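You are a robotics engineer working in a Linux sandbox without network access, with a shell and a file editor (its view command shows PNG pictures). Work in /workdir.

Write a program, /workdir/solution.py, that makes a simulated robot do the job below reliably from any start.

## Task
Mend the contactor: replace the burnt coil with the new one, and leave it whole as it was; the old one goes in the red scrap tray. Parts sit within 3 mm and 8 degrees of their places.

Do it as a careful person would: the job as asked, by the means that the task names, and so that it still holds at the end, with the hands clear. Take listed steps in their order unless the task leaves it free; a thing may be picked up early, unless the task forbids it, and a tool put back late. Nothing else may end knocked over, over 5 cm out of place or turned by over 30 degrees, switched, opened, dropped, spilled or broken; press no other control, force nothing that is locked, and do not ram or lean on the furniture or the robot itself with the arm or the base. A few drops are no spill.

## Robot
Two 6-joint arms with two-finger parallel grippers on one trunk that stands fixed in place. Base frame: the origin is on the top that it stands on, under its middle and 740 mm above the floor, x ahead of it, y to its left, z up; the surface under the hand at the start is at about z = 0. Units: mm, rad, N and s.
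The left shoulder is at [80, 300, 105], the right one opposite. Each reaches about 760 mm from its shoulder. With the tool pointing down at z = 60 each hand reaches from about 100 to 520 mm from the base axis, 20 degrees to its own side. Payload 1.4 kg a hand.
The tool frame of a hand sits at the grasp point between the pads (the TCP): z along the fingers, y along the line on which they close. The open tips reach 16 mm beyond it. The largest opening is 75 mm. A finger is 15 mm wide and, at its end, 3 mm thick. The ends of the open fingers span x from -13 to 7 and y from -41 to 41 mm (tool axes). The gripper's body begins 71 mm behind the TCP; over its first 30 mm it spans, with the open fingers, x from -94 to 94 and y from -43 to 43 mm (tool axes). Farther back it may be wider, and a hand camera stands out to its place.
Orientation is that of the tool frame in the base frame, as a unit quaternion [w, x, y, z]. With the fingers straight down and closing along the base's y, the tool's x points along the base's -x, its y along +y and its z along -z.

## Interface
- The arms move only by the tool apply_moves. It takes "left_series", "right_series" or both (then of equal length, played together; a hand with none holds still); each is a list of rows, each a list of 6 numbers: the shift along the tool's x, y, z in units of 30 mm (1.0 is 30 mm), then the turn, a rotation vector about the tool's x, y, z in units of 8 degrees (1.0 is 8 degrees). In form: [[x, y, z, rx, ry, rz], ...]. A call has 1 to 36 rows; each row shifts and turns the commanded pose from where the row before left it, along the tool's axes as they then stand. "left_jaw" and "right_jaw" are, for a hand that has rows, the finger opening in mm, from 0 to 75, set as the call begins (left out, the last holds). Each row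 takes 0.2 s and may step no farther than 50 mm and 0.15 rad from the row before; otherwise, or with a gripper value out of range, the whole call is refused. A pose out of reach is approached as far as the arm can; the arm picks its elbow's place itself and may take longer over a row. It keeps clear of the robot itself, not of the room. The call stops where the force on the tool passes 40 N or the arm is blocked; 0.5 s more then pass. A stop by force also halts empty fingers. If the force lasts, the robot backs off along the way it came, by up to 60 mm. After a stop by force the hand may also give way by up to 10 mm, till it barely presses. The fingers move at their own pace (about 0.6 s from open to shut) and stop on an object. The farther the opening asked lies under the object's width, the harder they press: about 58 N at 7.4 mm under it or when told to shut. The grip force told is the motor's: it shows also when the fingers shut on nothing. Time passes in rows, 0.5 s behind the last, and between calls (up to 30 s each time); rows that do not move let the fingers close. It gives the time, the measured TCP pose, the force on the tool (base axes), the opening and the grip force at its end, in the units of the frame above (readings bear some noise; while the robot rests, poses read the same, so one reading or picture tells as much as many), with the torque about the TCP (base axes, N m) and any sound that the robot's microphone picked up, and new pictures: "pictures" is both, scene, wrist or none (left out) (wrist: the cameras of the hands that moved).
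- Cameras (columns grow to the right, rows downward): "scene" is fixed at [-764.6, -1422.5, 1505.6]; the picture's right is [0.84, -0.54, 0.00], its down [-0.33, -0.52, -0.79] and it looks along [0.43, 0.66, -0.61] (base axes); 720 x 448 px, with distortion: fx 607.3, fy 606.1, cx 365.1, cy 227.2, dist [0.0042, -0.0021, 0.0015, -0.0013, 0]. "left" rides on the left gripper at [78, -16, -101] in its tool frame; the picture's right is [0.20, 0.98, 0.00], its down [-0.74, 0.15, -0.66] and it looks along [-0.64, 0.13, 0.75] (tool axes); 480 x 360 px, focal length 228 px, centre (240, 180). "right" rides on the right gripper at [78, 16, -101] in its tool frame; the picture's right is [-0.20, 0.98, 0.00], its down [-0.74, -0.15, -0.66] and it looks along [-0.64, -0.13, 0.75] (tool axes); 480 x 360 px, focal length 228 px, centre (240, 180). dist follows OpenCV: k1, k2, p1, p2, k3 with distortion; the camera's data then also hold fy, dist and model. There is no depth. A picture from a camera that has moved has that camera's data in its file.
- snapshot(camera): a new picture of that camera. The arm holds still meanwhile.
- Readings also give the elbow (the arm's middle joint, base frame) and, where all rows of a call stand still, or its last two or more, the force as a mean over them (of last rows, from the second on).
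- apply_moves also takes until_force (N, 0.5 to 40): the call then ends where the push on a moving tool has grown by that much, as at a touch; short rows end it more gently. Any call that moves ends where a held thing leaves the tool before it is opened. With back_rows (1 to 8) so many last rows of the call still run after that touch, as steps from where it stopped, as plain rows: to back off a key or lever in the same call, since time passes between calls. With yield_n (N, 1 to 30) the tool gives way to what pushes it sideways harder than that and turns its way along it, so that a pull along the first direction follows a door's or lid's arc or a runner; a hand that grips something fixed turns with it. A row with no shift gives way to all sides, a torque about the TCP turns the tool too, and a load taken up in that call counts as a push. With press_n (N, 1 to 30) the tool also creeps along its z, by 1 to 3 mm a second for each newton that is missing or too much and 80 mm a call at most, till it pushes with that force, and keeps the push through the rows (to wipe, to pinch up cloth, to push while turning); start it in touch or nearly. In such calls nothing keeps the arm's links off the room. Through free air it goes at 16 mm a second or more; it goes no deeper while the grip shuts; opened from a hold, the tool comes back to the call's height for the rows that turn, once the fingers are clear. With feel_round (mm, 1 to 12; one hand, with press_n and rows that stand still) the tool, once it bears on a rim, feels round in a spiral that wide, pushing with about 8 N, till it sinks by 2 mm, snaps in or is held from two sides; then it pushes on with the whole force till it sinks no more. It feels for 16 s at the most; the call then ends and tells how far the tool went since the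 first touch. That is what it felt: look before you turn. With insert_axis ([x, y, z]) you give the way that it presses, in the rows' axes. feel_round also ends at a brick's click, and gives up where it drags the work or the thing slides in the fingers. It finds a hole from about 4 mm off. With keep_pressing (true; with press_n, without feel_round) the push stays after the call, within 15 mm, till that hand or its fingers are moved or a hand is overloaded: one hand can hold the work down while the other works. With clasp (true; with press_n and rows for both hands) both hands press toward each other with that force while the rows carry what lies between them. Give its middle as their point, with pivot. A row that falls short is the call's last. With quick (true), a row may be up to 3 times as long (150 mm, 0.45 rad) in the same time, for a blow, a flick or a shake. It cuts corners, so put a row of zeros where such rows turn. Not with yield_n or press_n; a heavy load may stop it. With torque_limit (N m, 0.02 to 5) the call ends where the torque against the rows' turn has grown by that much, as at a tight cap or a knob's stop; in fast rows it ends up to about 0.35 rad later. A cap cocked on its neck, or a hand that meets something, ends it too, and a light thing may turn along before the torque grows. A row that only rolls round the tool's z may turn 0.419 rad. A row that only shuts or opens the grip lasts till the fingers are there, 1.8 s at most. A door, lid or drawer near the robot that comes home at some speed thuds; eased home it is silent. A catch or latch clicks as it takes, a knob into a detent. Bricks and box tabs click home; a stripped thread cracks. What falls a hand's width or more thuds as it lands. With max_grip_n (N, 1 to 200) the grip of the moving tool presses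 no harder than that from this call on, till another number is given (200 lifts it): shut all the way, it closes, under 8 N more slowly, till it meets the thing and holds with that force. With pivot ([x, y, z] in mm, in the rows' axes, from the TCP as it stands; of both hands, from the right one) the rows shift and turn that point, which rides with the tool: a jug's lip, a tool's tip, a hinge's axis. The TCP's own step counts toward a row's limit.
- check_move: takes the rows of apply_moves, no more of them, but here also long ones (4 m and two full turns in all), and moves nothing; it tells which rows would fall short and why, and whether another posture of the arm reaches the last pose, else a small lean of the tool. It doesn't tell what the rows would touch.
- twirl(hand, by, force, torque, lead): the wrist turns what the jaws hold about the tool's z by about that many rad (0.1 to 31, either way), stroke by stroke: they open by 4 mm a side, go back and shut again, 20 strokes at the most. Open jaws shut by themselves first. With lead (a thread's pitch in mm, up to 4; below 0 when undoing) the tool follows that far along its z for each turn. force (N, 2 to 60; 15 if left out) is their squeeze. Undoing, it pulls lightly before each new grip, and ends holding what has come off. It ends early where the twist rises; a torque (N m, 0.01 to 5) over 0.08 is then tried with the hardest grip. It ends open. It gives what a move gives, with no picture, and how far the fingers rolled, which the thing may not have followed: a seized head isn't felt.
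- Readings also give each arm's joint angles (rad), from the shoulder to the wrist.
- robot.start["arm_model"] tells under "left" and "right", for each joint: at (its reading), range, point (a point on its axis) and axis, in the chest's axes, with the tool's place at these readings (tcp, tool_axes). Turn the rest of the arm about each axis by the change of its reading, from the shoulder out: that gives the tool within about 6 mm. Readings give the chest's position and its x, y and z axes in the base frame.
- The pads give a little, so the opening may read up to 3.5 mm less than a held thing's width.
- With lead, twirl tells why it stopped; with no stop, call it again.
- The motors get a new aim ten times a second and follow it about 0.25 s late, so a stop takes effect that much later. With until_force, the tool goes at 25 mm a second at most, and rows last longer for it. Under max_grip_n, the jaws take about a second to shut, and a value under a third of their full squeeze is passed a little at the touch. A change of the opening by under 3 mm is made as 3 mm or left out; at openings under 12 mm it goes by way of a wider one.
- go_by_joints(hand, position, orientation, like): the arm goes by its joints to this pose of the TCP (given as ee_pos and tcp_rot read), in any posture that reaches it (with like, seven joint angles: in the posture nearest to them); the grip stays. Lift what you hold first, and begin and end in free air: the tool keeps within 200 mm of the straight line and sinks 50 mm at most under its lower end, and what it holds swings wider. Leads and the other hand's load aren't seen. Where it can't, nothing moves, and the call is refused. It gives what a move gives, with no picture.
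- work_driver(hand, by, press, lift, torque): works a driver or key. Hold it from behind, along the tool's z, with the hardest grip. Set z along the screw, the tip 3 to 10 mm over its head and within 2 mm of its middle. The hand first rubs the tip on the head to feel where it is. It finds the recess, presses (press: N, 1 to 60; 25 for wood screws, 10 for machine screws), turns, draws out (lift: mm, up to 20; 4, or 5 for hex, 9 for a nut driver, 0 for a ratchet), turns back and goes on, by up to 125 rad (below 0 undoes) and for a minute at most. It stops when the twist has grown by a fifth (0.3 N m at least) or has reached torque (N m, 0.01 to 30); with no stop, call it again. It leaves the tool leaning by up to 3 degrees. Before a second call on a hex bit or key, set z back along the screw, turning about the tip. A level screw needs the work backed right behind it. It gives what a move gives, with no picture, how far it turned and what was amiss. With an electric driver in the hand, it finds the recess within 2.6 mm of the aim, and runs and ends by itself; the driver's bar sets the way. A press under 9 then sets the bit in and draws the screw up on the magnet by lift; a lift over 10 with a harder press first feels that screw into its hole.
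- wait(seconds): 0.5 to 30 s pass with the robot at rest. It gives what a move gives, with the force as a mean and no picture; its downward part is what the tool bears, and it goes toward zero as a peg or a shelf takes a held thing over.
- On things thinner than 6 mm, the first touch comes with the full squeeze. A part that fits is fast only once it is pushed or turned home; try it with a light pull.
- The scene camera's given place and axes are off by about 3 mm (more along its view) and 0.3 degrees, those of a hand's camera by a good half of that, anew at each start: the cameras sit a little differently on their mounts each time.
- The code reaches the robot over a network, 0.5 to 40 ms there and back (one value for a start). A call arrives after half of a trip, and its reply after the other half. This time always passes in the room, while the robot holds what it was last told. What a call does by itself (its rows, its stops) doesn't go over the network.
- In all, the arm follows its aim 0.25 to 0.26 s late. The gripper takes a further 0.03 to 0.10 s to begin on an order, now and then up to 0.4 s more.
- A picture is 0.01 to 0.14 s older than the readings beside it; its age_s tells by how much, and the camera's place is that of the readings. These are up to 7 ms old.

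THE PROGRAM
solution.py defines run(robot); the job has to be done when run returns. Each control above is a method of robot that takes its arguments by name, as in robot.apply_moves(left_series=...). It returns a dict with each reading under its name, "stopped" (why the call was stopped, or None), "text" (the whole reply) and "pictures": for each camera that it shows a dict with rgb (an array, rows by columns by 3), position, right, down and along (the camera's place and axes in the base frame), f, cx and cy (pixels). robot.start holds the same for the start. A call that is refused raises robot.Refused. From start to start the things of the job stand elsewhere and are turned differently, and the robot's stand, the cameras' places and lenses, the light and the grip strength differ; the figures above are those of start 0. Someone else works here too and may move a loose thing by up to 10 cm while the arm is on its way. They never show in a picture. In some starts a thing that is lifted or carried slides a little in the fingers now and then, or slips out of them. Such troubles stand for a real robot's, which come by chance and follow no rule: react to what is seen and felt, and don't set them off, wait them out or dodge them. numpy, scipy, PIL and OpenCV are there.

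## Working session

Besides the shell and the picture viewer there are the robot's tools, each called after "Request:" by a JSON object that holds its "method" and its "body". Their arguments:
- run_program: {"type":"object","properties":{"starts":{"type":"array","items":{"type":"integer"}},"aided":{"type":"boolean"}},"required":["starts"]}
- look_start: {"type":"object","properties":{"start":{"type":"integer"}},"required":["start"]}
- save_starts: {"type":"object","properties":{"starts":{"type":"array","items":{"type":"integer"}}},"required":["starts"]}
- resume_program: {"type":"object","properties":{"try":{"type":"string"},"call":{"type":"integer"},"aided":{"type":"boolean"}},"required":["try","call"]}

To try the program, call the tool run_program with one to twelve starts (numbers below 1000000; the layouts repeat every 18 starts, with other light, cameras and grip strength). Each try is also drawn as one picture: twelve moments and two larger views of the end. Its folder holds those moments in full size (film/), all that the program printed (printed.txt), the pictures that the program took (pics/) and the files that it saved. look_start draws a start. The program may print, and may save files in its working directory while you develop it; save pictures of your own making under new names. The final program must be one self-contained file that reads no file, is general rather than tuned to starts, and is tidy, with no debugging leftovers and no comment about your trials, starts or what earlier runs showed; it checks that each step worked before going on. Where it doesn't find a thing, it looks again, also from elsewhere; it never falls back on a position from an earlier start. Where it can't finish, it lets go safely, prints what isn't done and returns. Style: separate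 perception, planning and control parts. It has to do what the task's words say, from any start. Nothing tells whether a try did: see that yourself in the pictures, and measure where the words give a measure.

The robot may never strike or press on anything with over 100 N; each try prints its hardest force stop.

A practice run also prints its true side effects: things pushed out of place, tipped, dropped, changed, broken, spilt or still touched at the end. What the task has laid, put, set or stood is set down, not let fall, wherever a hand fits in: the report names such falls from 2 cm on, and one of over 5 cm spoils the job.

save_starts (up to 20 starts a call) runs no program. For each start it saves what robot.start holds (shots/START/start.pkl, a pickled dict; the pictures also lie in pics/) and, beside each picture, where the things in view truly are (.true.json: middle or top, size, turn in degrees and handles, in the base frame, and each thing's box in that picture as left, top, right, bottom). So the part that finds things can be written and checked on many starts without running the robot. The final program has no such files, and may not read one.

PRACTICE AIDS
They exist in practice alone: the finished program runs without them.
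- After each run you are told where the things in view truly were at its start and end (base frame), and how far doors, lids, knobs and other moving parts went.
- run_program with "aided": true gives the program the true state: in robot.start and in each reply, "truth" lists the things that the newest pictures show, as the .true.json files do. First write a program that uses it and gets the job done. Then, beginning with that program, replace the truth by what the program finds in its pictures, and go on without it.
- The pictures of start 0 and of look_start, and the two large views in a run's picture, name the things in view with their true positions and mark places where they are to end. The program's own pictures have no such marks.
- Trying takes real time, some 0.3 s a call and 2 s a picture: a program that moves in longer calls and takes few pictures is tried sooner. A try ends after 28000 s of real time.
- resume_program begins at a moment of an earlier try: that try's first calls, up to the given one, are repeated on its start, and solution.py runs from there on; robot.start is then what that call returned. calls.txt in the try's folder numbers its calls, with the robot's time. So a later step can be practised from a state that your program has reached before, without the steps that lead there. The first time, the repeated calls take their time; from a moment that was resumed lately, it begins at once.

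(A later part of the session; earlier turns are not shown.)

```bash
        """Go down to a tool pose, ready to stop at a touch. Tells whether the way was free."""
        for force in (6, 9):
            height = self.pose[2, 3]
            if self.follow(self.line(target), 5, until_force=force):
                return True
            if self.pose[2, 3] > height - 2 and force > 6:
                break
        return self.pose[2, 3] < target[2, 3] + 2.5

    def shift(self, offset, pace=5, **options):
        """Move the command by an offset, whether or not the hand follows."""
        command, room = self.arm.solve(upright(*offset) @ self.arm.tool(self.command))
        if room < 0:
            raise Trouble(f'the {self.side} arm does not reach there')
        return self._send(self._paced([command], pace), **options)

    def bear_down(self, lag=5, most=25):
        """Sink till the hand stays behind its command: what it holds then rests on something."""
        height = self.pose[2, 3]
        for sunk in range(4, most + lag + 4, 4):
            self.shift((0, 0, -4))
            if sunk - (height - self.pose[2, 3]) >= lag:
                return True
        return False

    def relax(self):
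        """Stop pushing, and stay there."""
        command = self.reading + np.clip(self.command - self.reading, *self.friction)
        self._send(self._paced([command], 6))

    def set_jaw(self, opening):
        self._send([self.command] * 3, **{f'{self.side}_jaw': float(opening)})

    def grasp(self, name, frame, width):
        """Close on a part at a pose, which that centres and squares between the pads."""
        self.set_jaw(width - 10)
        if abs(self.opening - width + 1) > 3.5 or self.squeeze < 8:
            raise Trouble(f'the fingers did not close on the {name}')
        held = inv(self.pose) @ frame
        across = held[:3, np.abs(held[1, :3]).argmax()]
        square = np.r_[np.cross(across * np.sign(across[1]), (0, 1, 0)), 0, -held[1, 3], 0]
        self.load, self.load_width = name, self.opening
        self.load_pose = twisted(held, square, np.array([0, held[1, 3], 0]))

    def release(self):
        """Open the fingers. Gives the pose in which the part was left."""
        self.relax()
        frame, self.load = self.held_pose, None
        self.set_jaw(jaw_gap(self.load_width))
        return frame

    def can_follow(self, path):
        """Whether the robot finds nothing in the way of its arm along a path."""
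        commands = path[np.linspace(0, len(path) - 1, min(len(path), 30)).astype(int)]
        rows = self._rows(commands - self.calibration.joint_errors(self.side))
        return 'would fall short' not in self.robot.check_move(**{f'{self.side}_series': rows})['text']
E
cat > src/5_job.py <<'E'


# =============================================================================
# The job
# =============================================================================

STEPS = (('cover', 'bench'), ('contact carrier', 'bench'), ('armature', 'bench'),
         ('burnt coil', 'scrap tray'), ('new coil', 'contactor'), ('armature', 'contactor'),
         ('contact carrier', 'contactor'), ('cover', 'contactor'))


class Job:
    """Takes the contactor apart and puts it together again, checking each step."""

    def __init__(self, robot):
        self.robot, self.world = robot, World()
        self.hands = {side: Hand(robot, side, self.world.calibration) for side in HANDS}
        self.eyes = Eyes(robot, self.world, self.hands)
        self.planner = Planner(self.world, self.hands)

    # ---- getting about

    def travel(self, hand, goal, floor=0):
        if np.abs(goal - hand.joints).max() > .04:
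            if not hand.follow(self.planner.route(hand, goal, floor)):
                raise Trouble(f'the {hand.side} hand met something')

    def travel_to(self, hand, tool):
        goal, room = hand.arm.solve(tool)
        if room < 0:
            raise Trouble(f'the {hand.side} arm does not reach there')
        self.travel(hand, goal)

    def park(self, but=None):
        for hand in self.hands.values():
            if hand is not but:
                self.travel(hand, self.planner.rest(hand))

    # ---- finding things

    def survey(self):
        """Find the leaflet, the contactor, the tray and the new coil."""
        eyes, pictures = self.eyes, self.robot.start['pictures']
        eyes.find_leaflet([eyes.view(name, picture) for name, picture in pictures.items()])
        for inward in (.9, .3, 1.5):
            for hand in self.hands.values():
                self.travel(hand, self.planner.lookout(hand, inward), floor=110)
            pictures = {name: self.robot.snapshot(camera=name)['pictures'][name] for name in pictures}
            views = [eyes.view(name, picture) for name, picture in pictures.items()]
            if 'leaflet' not in self.world.loose:
                eyes.find_leaflet(views)
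            if eyes.find_contactor(views):
                break
        else:
            raise Trouble('the contactor is nowhere to be seen')
        views = [eyes.view(name, picture) for name, picture in pictures.items()]
        eyes.find_leaflet(views)
        for name in ('scrap tray', 'new coil'):
            if not eyes.find(name, views, self.world.calibration.contactor[:3, 3], 420):
                self.hunt(name)

    def hunt(self, name):
        """Look all over the bench for a thing, from one place after another."""
        middle = self.world.calibration.contactor[:3, 3]
        for inward, hand in product((.9, 1.6, .1, -.6), self.hands.values()):
            self.park(but=hand)
            self.travel(hand, self.planner.lookout(hand, inward))
            views = [self.eyes.view(hand.side), self.eyes.view('scene')]
            if self.eyes.find(name, views, middle, 450):
                return
        raise Trouble(f'the {name} is nowhere to be seen')

    def look_at(self, hand, name):
        """See where a thing is now. Tells by how much that is off where it was taken to be."""
        before, view = self.world.pose(name), self.eyes.view(hand.side)
        if name in self.world.seated:
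            if not view.anchored:
                raise Trouble('the contactor does not show where it should')
        elif not self.eyes.find_again(name, view):
            self.hunt(name)
            return np.inf
        twist = twist_between(before, self.world.pose(name), before[:3, 3])
        return np.linalg.norm(twist * (60, 60, 60, 1, 1, 1))

    # ---- taking a part

    def approach(self, name, place):
        """Bring the best hand, open, over a part, wherever that is by then. Gives the plan."""
        source = 'contactor' if name in self.world.seated else 'bench'
        height = self.planner.heights(name, source)[0]
        for _ in range(6):
            for plan in self.planner.transfers(name, place)[:8]:
                hand, tool = plan.hand, self.world.pose(name) @ plan.grip
                self.park(but=hand)
                goals = hand.arm.solve(np.array([raised(tool, z) for z in (height, height / 2, 0)]))[0]
                if hand.can_follow(np.r_[self.planner.route(hand, goals[0]), goals]):
                    break
            else:
                raise Trouble(f'no hand can take the {name} to the {place}')
            if abs(hand.opening - jaw_gap(plan.width)) > 3:
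                hand.set_jaw(jaw_gap(plan.width))
            self.travel(hand, goals[0])
            if self.look_at(hand, name) < 20:
                return plan
        raise Trouble(f'the {name} does not stay in one place')

    def take(self, name, place):
        """Pick a part up, ready for its way to a place. Gives the plan."""
        source = 'contactor' if name in self.world.seated else 'bench'
        plan = self.approach(name, place)
        hand, (clear, carry) = plan.hand, self.planner.heights(name, source)
        over = open_height(name) - 14
        hand.go(raised(self.world.pose(name) @ plan.grip, over))
        if self.look_at(hand, name) > 8:
            raise Trouble(f'the {name} has moved')
        tool = self.world.pose(name) @ plan.grip
        if hand.miss(raised(tool, over)) > 3:
            hand.go(raised(tool, over))
        if not hand.feel_down(tool):
            raise Trouble(f'the fingers met something on their way round the {name}')
        if self.look_at(hand, name) > 8:
            raise Trouble(f'the {name} has moved')
        tool = self.world.pose(name) @ plan.grip
        if hand.miss(tool) > 1.2:
            hand.go(tool, 1.2)
        hand.grasp(name, self.world.pose(name), plan.width)
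        self.world.lift_out(name)
        if name == 'cover' and source == 'contactor':
            self.unsnap(hand)
        self.draw_up(hand, tool, carry, source == 'contactor')
        return plan

    def unsnap(self, hand):
        """Pull the cover up, harder and harder, till its catches let go."""
        height = hand.pose[2, 3]
        for _ in range(16):
            hand.shift((0, 0, 4))
            if 'pop' in hand.heard or hand.pose[2, 3] > height + 8:
                hand.relax()
                return
        raise Trouble('the cover does not come off')

    def draw_up(self, hand, tool, height, gently):
        """Rise straight from a tool pose."""
        start = hand.pose[2, 3] - tool[2, 3]
        for z in np.linspace(start, height, int(max(0, height - start) / 25) + 2 if gently else 2)[1:]:
            hand.go(raised(tool, z), 3, 8 if gently else 14)

    # ---- putting a part down

    def put_down(self, hand, target, place):
        """Set the held part down on the bench or in the tray, and see that it stands there."""
        name = hand.load
        clear, carry = self.planner.heights(name, place)
        self.travel_to(hand, raised(target, carry) @ inv(hand.load_pose))
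        view = self.eyes.view(hand.side)
        self.eyes.measure_held(hand, view)
        if place == 'scrap tray':
            before = self.world.pose(place)
            if not self.eyes.find_again(place, self.eyes.view(hand.side)):
                self.hunt(place)
            target = self.world.pose(place) @ inv(before) @ target
            self.travel_to(hand, raised(target, carry) @ inv(hand.load_pose))
        tool = target @ inv(hand.load_pose)
        hand.go(raised(tool, carry), 4)
        hand.feel_down(raised(tool, 3))
        if not hand.bear_down() or hand.held_pose[2, 3] > target[2, 3] + 9:
            raise Trouble(f'the {name} did not come to rest on the {place}')
        self.world.loose[name] = hand.release()
        hand.go(raised(hand.pose, clear), 6)
        on = (place,) if place == 'scrap tray' else ()
        if not self.eyes.find_again(name, self.eyes.view(hand.side), on):
            raise Trouble(f'the {name} does not show where it was set down')

    def line_up(self, hand, turn, height):
        """Bring the held part over its seat, by what the camera shows of both."""
        for _ in range(6):
            view = self.eyes.view(hand.side)
            if not view.anchored or self.eyes.measure_held(hand, view) < .25:
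                raise Trouble(f'the {hand.load} and its seat do not both show')
            goal = raised(self.world.seat(hand.load) @ turn, height)
            error = twist_between(hand.held_pose, goal, hand.held_pose[:3, 3])
            if np.linalg.norm(error * (35, 35, 45, 1, 1, .1)) < .9:
                return
            if abs(error[5]) < 3:
                goal = raised(goal, -error[5])
            hand.go(goal @ inv(hand.load_pose), .7)

    def fit_in(self, hand, target):
        """Seat the held part in the contactor, and see that it sits there."""
        name = hand.load
        turn, gates = inv(self.world.seat(name)) @ target, PARTS[name].gates
        turn = upright(yaw=np.pi * (turn[0, 0] < 0))

        def tool(height):
            return raised(self.world.seat(name) @ turn, height) @ inv(hand.load_pose)

        self.travel_to(hand, tool(gates[0]))
        for gate, below in zip(gates, (*gates[1:], 2)):
            self.line_up(hand, turn, gate)
            if not hand.feel_down(tool(below)):
                break
        hand.bear_down()
        self.eyes.measure_held(hand, self.eyes.view(hand.side))
        if name == 'cover':
            self.snap(hand)
        hand.release()
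        self.world.seated += (name,)
        hand.go(raised(hand.pose, open_height(name)), 5)
        self.eyes.measure_seated(name, self.eyes.view(hand.side))

    def snap(self, hand):
        for _ in range(12):
            hand.shift((0, 0, -4))
            if 'click' in hand.heard:
                break

    def bring(self, name, place):
        while True:
            plan = self.take(name, place)
            if place == 'contactor' and plan.final:
                self.fit_in(plan.hand, plan.target)
            else:
                self.put_down(plan.hand, plan.target, place if plan.final else 'bench')
            if plan.final:
                return

    def work(self):
        self.survey()
        for name, place in STEPS:
            self.bring(name, place)
            print(f'done: {name} to the {place}')
        self.park()


def run(robot):
    Job(robot).work()
E
sh dev/build.sh; cat > /tmp/t15.py <<'E'
import sys,time; sys.path.insert(0,'dev')
from tru import *; from core import *
np.set_printoptions(suppress=True,linewidth=200)
from multiprocessing import Pool
NM={'new coil':'new coil','scrap tray':'red scrap tray','leaflet':'contactor leaflet'}
class R: pass
def one(s):
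    r=R(); r.start=start(s); tr=truth(s); J=Job(r); W=J.world; P=J.planner; t0=time.time()
    f=lambda t: upright(*t['centre'][:2],0,np.radians(t['yaw']+90))
    W.loose['leaflet']=f(tr['contactor leaflet']); out=f'{s:2d}'
    def mv(h,q,floor=0):
        p=P.route(h,q,floor); c=clearance(h.arm,p,hand_outline(round(h.opening),h.load,h.load_pose),P.obstacles(h),0); h.reading=q; return c
    for h in J.hands.values():
        c=mv(h,P.lookout(h,.9),110); out+=f' [{c[0]:.0f} {c.min():.0f}]'
    W.calibration.put_contactor(f(tr['contactor cover'])); W.contactor_found=True
    for n,k in NM.items(): W.loose[n]=f(tr[k])
    for n,place in STEPS:
      while True:
        pl=P.transfers(n,place)
        if not pl: return out+f' FAIL {n}'
        p=pl[0]; h=p.hand; src='contactor' if n in W.seated else 'bench'
        for o in J.hands.values():
            if o is not h: mv(o,P.rest(o))
        T=W.pose(n)@p.grip; a,b=P.heights(n,src); h.opening=jaw_gap(p.width); c1=mv(h,h.arm.solve(raised(T,a))[0]).min()
        W.lift_out(n); h.load=n; h.load_pose=inv(p.grip); h.opening=p.width; h.reading=h.arm.solve(raised(T,b))[0]
        pla=place if p.final else 'bench'; a,b=P.heights(n,pla); T=p.target@p.grip; c2=mv(h,h.arm.solve(raised(T,b))[0]).min(); h.load=None; h.reading=h.arm.solve(raised(T,a))[0]
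        if pla=='contactor': W.seated+=(n,)
        else: W.loose[n]=p.target
        tilt=np.degrees(np.arccos(-p.grip[2,2])); out+=f' |{n.split()[-1][:3]} {h.side[0]}{tilt:.0f} {p.cost:.0f} {min(c1,c2):.0f}'+(f' ({p.target[0,3]:.0f},{p.target[1,3]:.0f})' if pla=='bench' else '')
        if p.final: break
    return out+f' {time.time()-t0:.0f}s'
def safe(s):
    try: return one(s)
    except Trouble as e: return f'{s} {e}'
J=Job(type('R',(),{'start':start(0)})); h=J.hands['left']; print([h.arm.room(J.planner.lookout(h,a)).round(2) for a in(.9,.3,1.5,1.6,.1,-.6)],h.arm.room(J.planner.rest(h)))
with Pool(2) as P:
    for o in P.imap(safe,range(18)): print(o)
E
OMP_NUM_THREADS=1 python3 /tmp/t15.py
```

```text
[np.float64(0.1), np.float64(0.15), np.float64(-0.0), np.float64(-0.02), np.float64(0.16), np.float64(0.13)] 0.15490577772069747
 0 [59 56] [23 23] |cov l25 4 14 (360,290) |car l15 5 18 (150,-40) |arm l15 6 16 (240,200) |coi r15 2 12 |coi l10 6 12 |arm l15 2 16 |car l15 2 18 |cov l25 2 14 4s
 1 [47 47] [108 103] |cov l25 6 14 (150,-130) |car l15 4 18 (150,50) |arm r15 8 16 (480,-220) |coi r15 2 12 |coi l15 2 12 |arm r15 4 16 |car l15 2 18 |cov l25 3 14 4s
 2 [81 81] [112 112] |cov l20 3 14 (350,280) |car l15 4 18 (170,-20) |arm l15 4 16 (320,400) |coi r30 4 12 |coi l15 4 12 |arm l15 1 16 |car l15 2 18 |cov l20 1 14 4s
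 3 [53 52] [52 52] |cov l25 4 14 (360,290) |car l15 4 18 (150,20) |arm l15 5 16 (150,-130) |coi r15 2 12 |coi l15 3 12 |arm l15 3 16 |car l15 1 18 |cov l25 2 14 4s
 4 [98 98] [6 6] |cov r25 8 14 (130,140) |car r15 5 18 (310,-250) |arm r15 7 16 (100,-130) |coi r15 1 12 |coi r10 2 12 |arm r15 4 16 |car r15 1 18 |cov r25 3 14 3s
 5 [88 79] [50 50] |cov r20 6 14 (510,-390) |car r15 4 18 (360,-300) |arm r15 5 16 (180,150) |coi r15 0 12 |coi r5 2 12 |arm r15 2 16 |car r15 1 18 |cov r20 3 14 4s
 6 [28 28] [69 69] |cov l25 5 14 (390,320) |car l15 4 18 (150,20) |arm l15 5 16 (150,-130) |coi r15 2 12 |coi l15 3 12 |arm l15 3 16 |car l15 1 18 |cov l25 2 14 3s
 7 [107 88] [44 44] |cov r20 6 14 (200,130) |car r15 6 18 (260,-200) |arm l15 5 16 (350,220) |coi r15 4 12 |coi r5 32 8 (170,-170) |coi r15 5 12 |arm l15 2 16 |car r15 2 18 |cov r20 4 14 4s
 8 [-3 -3] [108 108] |cov r15 4 14 (307,-406) |car r15 4 18 (337,-226) |arm r15 5 16 (127,134) |coi r15 1 12 |coi r0 5 12 |arm r15 2 16 |car r15 1 18 |cov r15 1 14 3s
 9 [56 56] [108 108] |cov l25 6 14 (150,-130) |car l15 4 18 (150,50) |arm l15 5 16 (360,350) |coi r15 2 12 |coi l15 1 12 |arm l15 1 16 |car l15 2 18 |cov l25 3 14 4s
10 [63 63] [89 85] |cov l25 5 14 (360,350) |car l15 4 18 (150,20) |arm l15 5 16 (150,-130) |coi r15 2 12 |coi l5 3 12 |arm l15 3 16 |car l15 1 18 |cov l25 2 14 3s
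11 [113 113] [47 47] |cov r15 10 14 (170,-50) |car r15 8 18 (380,-470) |arm r15 9 16 (140,100) |coi r15 4 12 |coi r5 12 12 |arm r15 5 16 |car r15 4 18 |cov r15 5 14 3s
12 [73 59] [2 2] |cov r20 8 14 (380,-370) |car l30 10 18 (260,200) |arm r10 13 16 (110,140) |coi r15 4 12 |coi r15 2 12 |arm r10 3 16 |car l30 6 18 |cov r30 4 14 3s
13 [63 63] [112 112] |cov l25 6 14 (150,-130) |car l15 4 18 (150,50) |arm l15 6 16 (270,350) |coi r15 2 12 |coi l15 1 12 |arm l15 2 16 |car l15 2 18 |cov l25 3 14 4s
14 [-19 -19] [109 109] |cov r15 4 14 (313,-341) |car r15 3 18 (193,49) |arm r15 6 16 (103,139) |coi r15 2 12 |coi r30 14 16 (103,-101) |coi r15 2 12 |arm r15 3 16 |car r15 1 18 |cov r15 1 14 4s
15 [107 107] [17 17] |cov r20 10 14 (230,100) |car r15 7 18 (380,-440) |arm r15 9 16 (80,-500) |coi r15 4 12 |coi r15 4 12 |arm r15 4 16 |car r15 4 18 |cov r20 6 14 3s
16 [67 55] [45 45] |cov r15 7 14 (380,-370) |car r15 6 18 (260,-250) |arm l15 7 16 (260,200) |coi r15 4 12 |coi r15 2 12 |arm l15 4 16 |car r15 3 18 |cov r15 3 14 4s
17 [-5 -5] [108 108] |cov r15 4 14 (272,-371) |car r15 4 18 (332,-161) |arm r15 7 16 (62,-131) |coi r15 1 12 |coi r5 2 12 |arm r15 4 16 |car r15 1 18 |cov r15 1 14 3s
```

```bash
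cd /workdir; ls; ls dev src runs; cat dev/build.sh; wc -l src/*; cat src/1_geometry.py
```

```text
dev
pics
runs
shots
solution.py
src
start0
dev:
__pycache__
build.sh
core.py
dims.txt
grid.py
kin.py
lib.py
mont.py
show.py
tru.py
vis.py

runs:
002_start3
003_start3
004_start3
005_start3
006_start3
007_start1
007_start10
007_start14
007_start16
007_start4
007_start7

src:
1_geometry.py
2_perception.py
3_planning.py
4_control.py
5_job.py
cd /workdir && cat src/[1-9]_*.py > dev/core.py
  389 src/1_geometry.py
  503 src/2_perception.py
  213 src/3_planning.py
  203 src/4_control.py
  237 src/5_job.py
 1545 total
"""Mend the contactor: swap its burnt coil for the new one and scrap the burnt one.

Things are found by matching their models to pictures, and the same pictures
correct the arms' readings. The file has five parts: geometry and models,
perception, planning, control, and the job. Units are mm, rad and N; a pose is
a 4 x 4 matrix, in the base frame unless another is named.
"""
from collections import namedtuple
from functools import cached_property, lru_cache
from itertools import product

import cv2
import numpy as np
from scipy.spatial import ConvexHull, cKDTree
from scipy.spatial.transform import Rotation


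class Trouble(Exception):
    """A step did not work out."""


# =============================================================================
# Geometry and models
# =============================================================================

def rot(vector):
    """Rotation matrices of rotation vectors."""
    return Rotation.from_rotvec(vector).as_matrix()


def rotvec(matrix):
    """Rotation vectors of rotation matrices."""
    return Rotation.from_matrix(matrix).as_rotvec()


def pose(rotation, position):
    """Poses from rotation matrices and positions."""
    out = np.zeros(np.shape(rotation)[:-2] + (4, 4))
    out[..., :3, :3], out[..., :3, 3], out[..., 3, 3] = rotation, position, 1
    return out


def pose_from_axes(axes, position):
    """The pose whose x, y and z lie nearest to three rounded axes."""
    u, _, v = np.linalg.svd(np.transpose(axes))
    return pose(u @ v, position)


def upright(x=0, y=0, z=0, yaw=0):
    """The pose of something that stands upright."""
    return pose(rot([0, 0, yaw]), [x, y, z])


def raised(frame, height):
    return upright(z=height) @ frame


def pointing_down(position, yaw=0, tilt=0):
    """A tool pose with the fingers down, their tips tilted forward along the heading yaw."""
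    return pose(rot([0, 0, yaw]) @ rot([0, np.pi - tilt, 0]), position)


def inv(frame):
    return np.linalg.inv(frame)


def apply(frame, points):
    """Points given in a frame, in the frame that its pose is given in."""
    return points @ np.swapaxes(frame[..., :3, :3], -1, -2) + (
        frame[:3, 3] if frame.ndim == 2 else frame[..., None, :3, 3])


def twisted(frame, twist, centre):
    """A pose turned about a centre by twist[:3] and shifted by twist[3:]."""
    turn = rot(twist[:3])
    return pose(turn, centre - turn @ centre + twist[3:]) @ frame


def twist_between(first, second, centre):
    """The twist about a centre that takes the first pose to the second."""
    change = second @ inv(first)
    return np.r_[rotvec(change[:3, :3]), apply(change, centre) - centre]


def wrap(angle):
    return (angle + np.pi) % (2 * np.pi) - np.pi


def heading(frame):
    return np.arctan2(frame[1, 0], frame[0, 0])


def rectangle(x0, x1, y0, y1):
    return [(x0, y0), (x1, y0), (x1, y1), (x0, y1)]


def polygon(x, y, radius, sides):
    angles = np.arange(sides) * 2 * np.pi / sides
    return np.c_[x + radius * np.cos(angles), y + radius * np.sin(angles)]


def cuboid(x0, x1, y0, y1, z0, z1):
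    return np.array(list(product((x0, x1), (y0, y1), (z0, z1))), float)


def lattice(low, high, spacing):
    """Points that fill a box, no farther apart than the spacing."""
    lines = [np.linspace(a, b, int(np.ceil((b - a) / spacing)) + 1) for a, b in zip(low, high)]
    return np.array(list(product(*lines)))


def hull_planes(solids):
    """The outward face planes of convex solids, padded to one length."""
    faces = [np.unique(ConvexHull(solid).equations.round(5), axis=0) for solid in solids]
    most = max(map(len, faces))
    return np.array([np.resize(face, (most, 4)) for face in faces], np.float32)


# Typical colour, and the spread of its brightness and of its hue (on a log scale).
MATERIALS = {
    'bench': ((194, 149, 108), .4, .08),
    'plate': ((106, 112, 114), .3, .045),
    'paper': ((200, 189, 172), .3, .04),
    'black': ((58, 55, 53), .5, .05),
    'steel': ((140, 135, 130), .75, .09),
    'grey': ((165, 158, 147), .3, .04),
    'red': ((135, 53, 40), .35, .15),
    'tray': ((154, 41, 34), .45, .22),
    'copper': ((205, 117, 73), .5, .22),
    'yellow': ((190, 155, 42), .4, .2),
    'burnt': ((48, 40, 34), .5, .06),
    'brass': ((125, 105, 55), .7, .3),
}
BENCH = 0


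class Shape:
    """A thing as convex solids of known materials, and the edges that show on it."""

    def __init__(self):
        self.solids, self.materials, self.edges = [], [], []

    def solid(self, material, corners):
        self.solids.append(np.array(corners, float))
        self.materials.append(list(MATERIALS).index(material))

    def line(self, *points):
        self.edges += zip(points, points[1:])

    def prism(self, material, outline, z0, z1, show='top sides foot'):
        low, high = ([(x, y, z) for x, y in outline] for z in (z0, z1))
        self.solid(material, low + high)
        if 'top' in show:
            self.line(*high, high[0])
        if 'foot' in show:
            self.line(*low, low[0])
        if 'sides' in show:
            self.edges += zip(low, high)

    def box(self, material, x0, x1, y0, y1, z0, z1, show='top sides foot'):
        self.prism(material, rectangle(x0, x1, y0, y1), z0, z1, show)

    def patch(self, material, x0, x1, y0, y1, z):
        self.box(material, x0, x1, y0, y1, z - .5, z + .05, 'top')

    def include(self, other, height, with_edges):
        """Add another shape that sits at some height in this one."""
        self.solids += [solid + (0, 0, height) for solid in other.solids]
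        self.materials += list(other.materials)
        if with_edges:
            self.edges += list(other.edges + (0, 0, height))

    def finish(self, bulk=None):
        """Close the shape. Its bulk is the coarse outline that a hand keeps clear of."""
        self.edges = np.array(self.edges, float).reshape(-1, 2, 3)
        self.materials = np.array(self.materials)
        self.planes = hull_planes(self.solids)
        self.corners = np.vstack(self.solids)
        self.low, self.high = self.corners.min(0), self.corners.max(0)
        self.centre = (self.low + self.high) / 2
        self.bulk = hull_planes(bulk or [cuboid(*np.c_[self.low, self.high].ravel())])
        return self


# Each model has its origin under its middle. The contactor's parts are long in x.

def cover_shape():
    shape = Shape()
    shape.box('grey', -50, 50, -29, 29, 0, 72.3)
    shape.box('black', -22, 22, -22.4, 22.4, 72.3, 88.1)
    for x, (y0, y1) in product((-50.05, 50.05), ((-24, -12), (-6, 6), (12, 24))):
        shape.box('black', .98 * x, x, y0, y1, 50, 64.2, '')
        shape.line((x, y0, 50), (x, y1, 50), (x, y1, 64.2), (x, y0, 64.2), (x, y0, 50))
    return shape.finish()


def carrier_shape():
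    shape = Shape()
    shape.box('red', -34, 34, -18, 18, 0, 18.6)
    shape.box('copper', -5, 5, -5, 5, 18.6, 38.5, 'top sides')
    for y in (-12, 0, 12):
        shape.box('copper', -31.2, 31.2, y - 3.6, y + 3.6, 18.6, 19.8, 'top')
    return shape.finish()


def armature_shape():
    shape = Shape()
    shape.box('steel', -29.2, 29.2, -10, 10, 9.3, 23, 'top sides')
    shape.box('steel', -7, 7, -10, 10, 0, 9.3, 'sides foot')
    for side in (-1, 1):
        shape.box('steel', side * 29.2, side * 44, -7.1, 7.1, 9.3, 11, 'top')
        shape.box('steel', side * 20.7, side * 29.2, -10, 10, 0, 9.3, 'sides foot')
        for y in (-10, 10):
            shape.line((side * 7, y, 9.3), (side * 20.7, y, 9.3))
    return shape.finish()


def coil_shape(material, bore):
    shape = Shape()
    shape.box(material, -19, 19, -23.1, 23.1, 0, 30.1)
    shape.patch(bore, -8.6, 8.6, -11.2, 11.2, 30.1)
    for side in (-1, 1):
        shape.patch('brass', -5.8, 5.8, side * 14, side * 21, 30.1)
    return shape.finish()


def tray_shape():
    shape = Shape()
    shape.box('tray', -75, 75, -60, 60, 0, 3, 'foot')
    for side in (-1, 1):
        shape.box('tray', side * 71, side * 75, -60, 60, 3, 40, '')
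        shape.box('tray', -75, 75, side * 56, side * 60, 3, 40, '')
    rim = [(x, y, 40) for x, y in rectangle(-75, 75, -60, 60)]
    shape.line(*rim, rim[0])
    shape.edges += [((x, y, 0), (x, y, z)) for x, y, z in rim]
    return shape.finish(shape.solids)


def leaflet_shape():
    """A leaning card on a flat foot, with the boldest of its illustrations."""
    shape = Shape()
    for material, raised, outline in (
            ('paper', 0, rectangle(-210, 210, 5, 267)),
            ('black', .5, rectangle(-171, -80, 16, 106)),
            ('black', .5, ((197, 175), (157, 202), (106, 184), (145, 158))),
            ('black', .5, ((95, 46), (59, 64), (-8, 74), (-44, 60), (18, 19))),
            ('yellow', .5, rectangle(29, 73, 166, 195))):
        face = [(z * .566 - 100 - raised, y, z) for y, z in outline]
        shape.solid(material, face + [(x + 3, y, z) for x, y, z in face])
        shape.line(*face, face[0])
    shape.box('paper', -90, 96, -210, 210, 0, 3, 'top')
    return shape.finish([np.vstack(shape.solids)])


# width: across the fingers; seat: height of its foot in the contactor; grip: height of the
# grasp point over its foot; gates: heights over the seat at which it is lined up on its way in.
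Part = namedtuple('Part', 'shape width seat grip gates')
PARTS = {
    'cover': Part(cover_shape(), 58, 26, 54, (98, 48, 12)),
    'contact carrier': Part(carrier_shape(), 36, 71, 20.5, (26, 13)),
    'armature': Part(armature_shape(), 20, 55.5, 24, (26, 12)),
    'burnt coil': Part(coil_shape('burnt', 'steel'), 46, 31, 25, (46, 27)),
    'new coil': Part(coil_shape('yellow', 'brass'), 46, 31, 25, (46, 27)),
}
SHAPES = {'scrap tray': tray_shape(), 'leaflet': leaflet_shape(),
          **{name: part.shape for name, part in PARTS.items()}}
TRAY_FLOOR = 3


@lru_cache
def contactor_shape(seated):
    """The base on its plate with the named parts in it. Only fixed edges count."""
    shape = Shape()
    shape.box('plate', -83.9, 83.9, -74, 74, 0, 8.5, 'top foot')
    shape.patch('paper', -82.3, -72.3, -56, 56, 8.6)
    shape.box('black', -49.8, 49.8, -29, 29, 8.5, 25.1)
    shape.box('black', -47, 47, -26, 26, 25.1, 30, '')
    shape.box('steel', -5.6, 5.6, -8.6, 8.6, 31, 52.5, 'top')
    for i in (-1, 1):
        shape.box('steel', i * 21.1, i * 29.2, -10, 10, 31, 51.5, 'top sides')
        shape.prism('steel', polygon(i * 38, 0, 5.5, 8), 31, 64.4, 'top')
        for j in (-1, 1):
            shape.prism('steel', polygon(i * 76.1, j * 66.3, 5, 8), 8.5, 11.2, 'top')
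            shape.box('steel', i * 23.2, i * 37, j * 29, j * 44.6, 8.5, 12.3, '')
            shape.line(*[(i * x, j * y, 12.3)
                         for x, y in ((23.2, 31), (23.2, 44.6), (37, 44.6), (37, 31))])
    for name in seated:
        shape.include(PARTS[name].shape, PARTS[name].seat, name == 'cover')
    top = max(solid[:, 2].max() for solid in shape.solids)
    return shape.finish([cuboid(-84, 84, -74, 74, 0, 12), cuboid(-50, 50, -29, 29, 0, top)])


# Sections of a finger, from the tip back: z, x of its far side, y of its inner and outer side.
FINGER = ((16, -2, 0, 2), (-13, -28, 0, 7), (-50, -58, 2, 24), (-72, -58, 2, 27))


@lru_cache
def gripper_shape(opening):
    """The gripper in the tool frame."""
    shape = Shape()
    for side in (-1, 1):
        sections = [[(x, side * (opening / 2 + y), z) for x in (far, 7) for y in (inner, outer)]
                    for z, far, inner, outer in FINGER]
        for first, second in zip(sections, sections[1:]):
            shape.solid('black', first + second)
    shape.box('black', -90, 8, -46, 46, -101, -64, '')
    return shape.finish(shape.solids)


def links_shape(links):
    """Round links, each given by its two ends and its radius."""
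    shape = Shape()
    for start, end, radius in links:
        along = np.subtract(end, start) / np.linalg.norm(np.subtract(end, start))
        across = np.linalg.svd(along[None])[2][1:]
        ring = polygon(0, 0, radius, 8) @ across
        shape.solid('black', np.r_[ring + start, ring + end])
    return shape.finish(shape.solids)


MAST = links_shape([((0, 0, 0), (0, 0, 50), 47), ((0, 0, 50), (0, 0, 90), 36),
                    ((0, 0, 85), (-165, 0, 541), 21), ((-165, 0, 541), (-165, 0, 660), 23),
                    ((-121, -68, 661), (-121, 68, 661), 36)])

# A shape at a pose, and by how much it may reach beyond its model.
Body = namedtuple('Body', 'shape pose slack', defaults=(np.eye(4), 1.))

HANDS = {'left': 1, 'right': -1}
JOINTS = [0, 1, 3, 4, 5, 6]


class Kinematics:
    """One arm's joints and tool pose. Every method also takes arrays of postures or poses."""

    def __init__(self, start, side):
        model, chest = start['arm_model'][side], np.array(start['chest position'])
        self.home, self.limits, points, axes = (
            np.array(model[key], float)[JOINTS] for key in ('at', 'range', 'point', 'axis'))
        self.points = points + chest
        self.axes = axes / np.linalg.norm(axes, axis=1, keepdims=True)
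        self.home_tool = pose_from_axes(model['tool_axes'], model['tcp'] + chest)
        self.foot = self.points[0] * (1, 1, 0)

    def chain(self, joints):
        """The tool pose, and a point and the direction of each joint's axis."""
        turn = rot((self.axes * (joints - self.home)[..., None]).reshape(-1, 3))
        turn = turn.reshape(np.shape(joints) + (3, 3))
        links = pose(turn, self.points - (turn @ self.points[..., None])[..., 0])
        for i in range(1, 6):
            links[..., i, :, :] = links[..., i - 1, :, :] @ links[..., i, :, :]
        points = (links[..., :3, :3] @ self.points[..., None])[..., 0] + links[..., :3, 3]
        axes = (links[..., :3, :3] @ self.axes[..., None])[..., 0]
        return links[..., 5, :, :] @ self.home_tool, points, axes

    def tool(self, joints):
        return self.chain(joints)[0]

    def solve(self, target):
        """The joints for a tool pose, and their room to the limits (negative: out of reach)."""
        targets = target.reshape(-1, 4, 4)
        joints = np.tile(self.home, (len(targets), 1))
        joints[:, 0] = np.arctan2(*(targets[:, :3, 3] - self.foot)[:, 1::-1].T)
        todo = np.arange(len(targets))
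        for _ in range(25):
            tool, points, axes = self.chain(joints[todo])
            turn = rotvec(targets[todo, :3, :3] @ tool[:, :3, :3].transpose(0, 2, 1))
            error = np.c_[targets[todo, :3, 3] - tool[:, :3, 3], 200 * turn]
            effect = np.concatenate([np.cross(axes, tool[:, None, :3, 3] - points), 200 * axes], 2)
            step = np.linalg.solve(effect @ effect.transpose(0, 2, 1) + 25 * np.eye(6),
                                   effect @ error[..., None])[..., 0]
            joints[todo] += step / np.maximum(1, 2 * np.abs(step).max(1, keepdims=True))
            todo = todo[np.linalg.norm(error, axis=1) > .1]
            if not len(todo):
                break
        room = self.room(joints)
        room[todo] = -1
        return joints.reshape(target.shape[:-2] + (6,)), room.reshape(target.shape[:-2])

    def room(self, joints):
        return np.minimum(joints - self.limits[:, 0], self.limits[:, 1] - joints).min(-1)

    def links(self, joints):
        """The arm from its foot to the gripper, as one shape."""
        tool, (_, shoulder, elbow, wrist, _, _), _ = self.chain(joints)
        return links_shape([(self.foot, shoulder + (0, 0, 30), 45),
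                            (shoulder, elbow + .15 * (elbow - shoulder), 43),
                            (elbow + .15 * (elbow - wrist), wrist + .12 * (wrist - elbow), 46),
                            (wrist, apply(tool, np.array([-44, 0, -90])), 45),
                            (*apply(tool, np.array([[0, 0, -115], [98, 0, -105]])), 24)])
```

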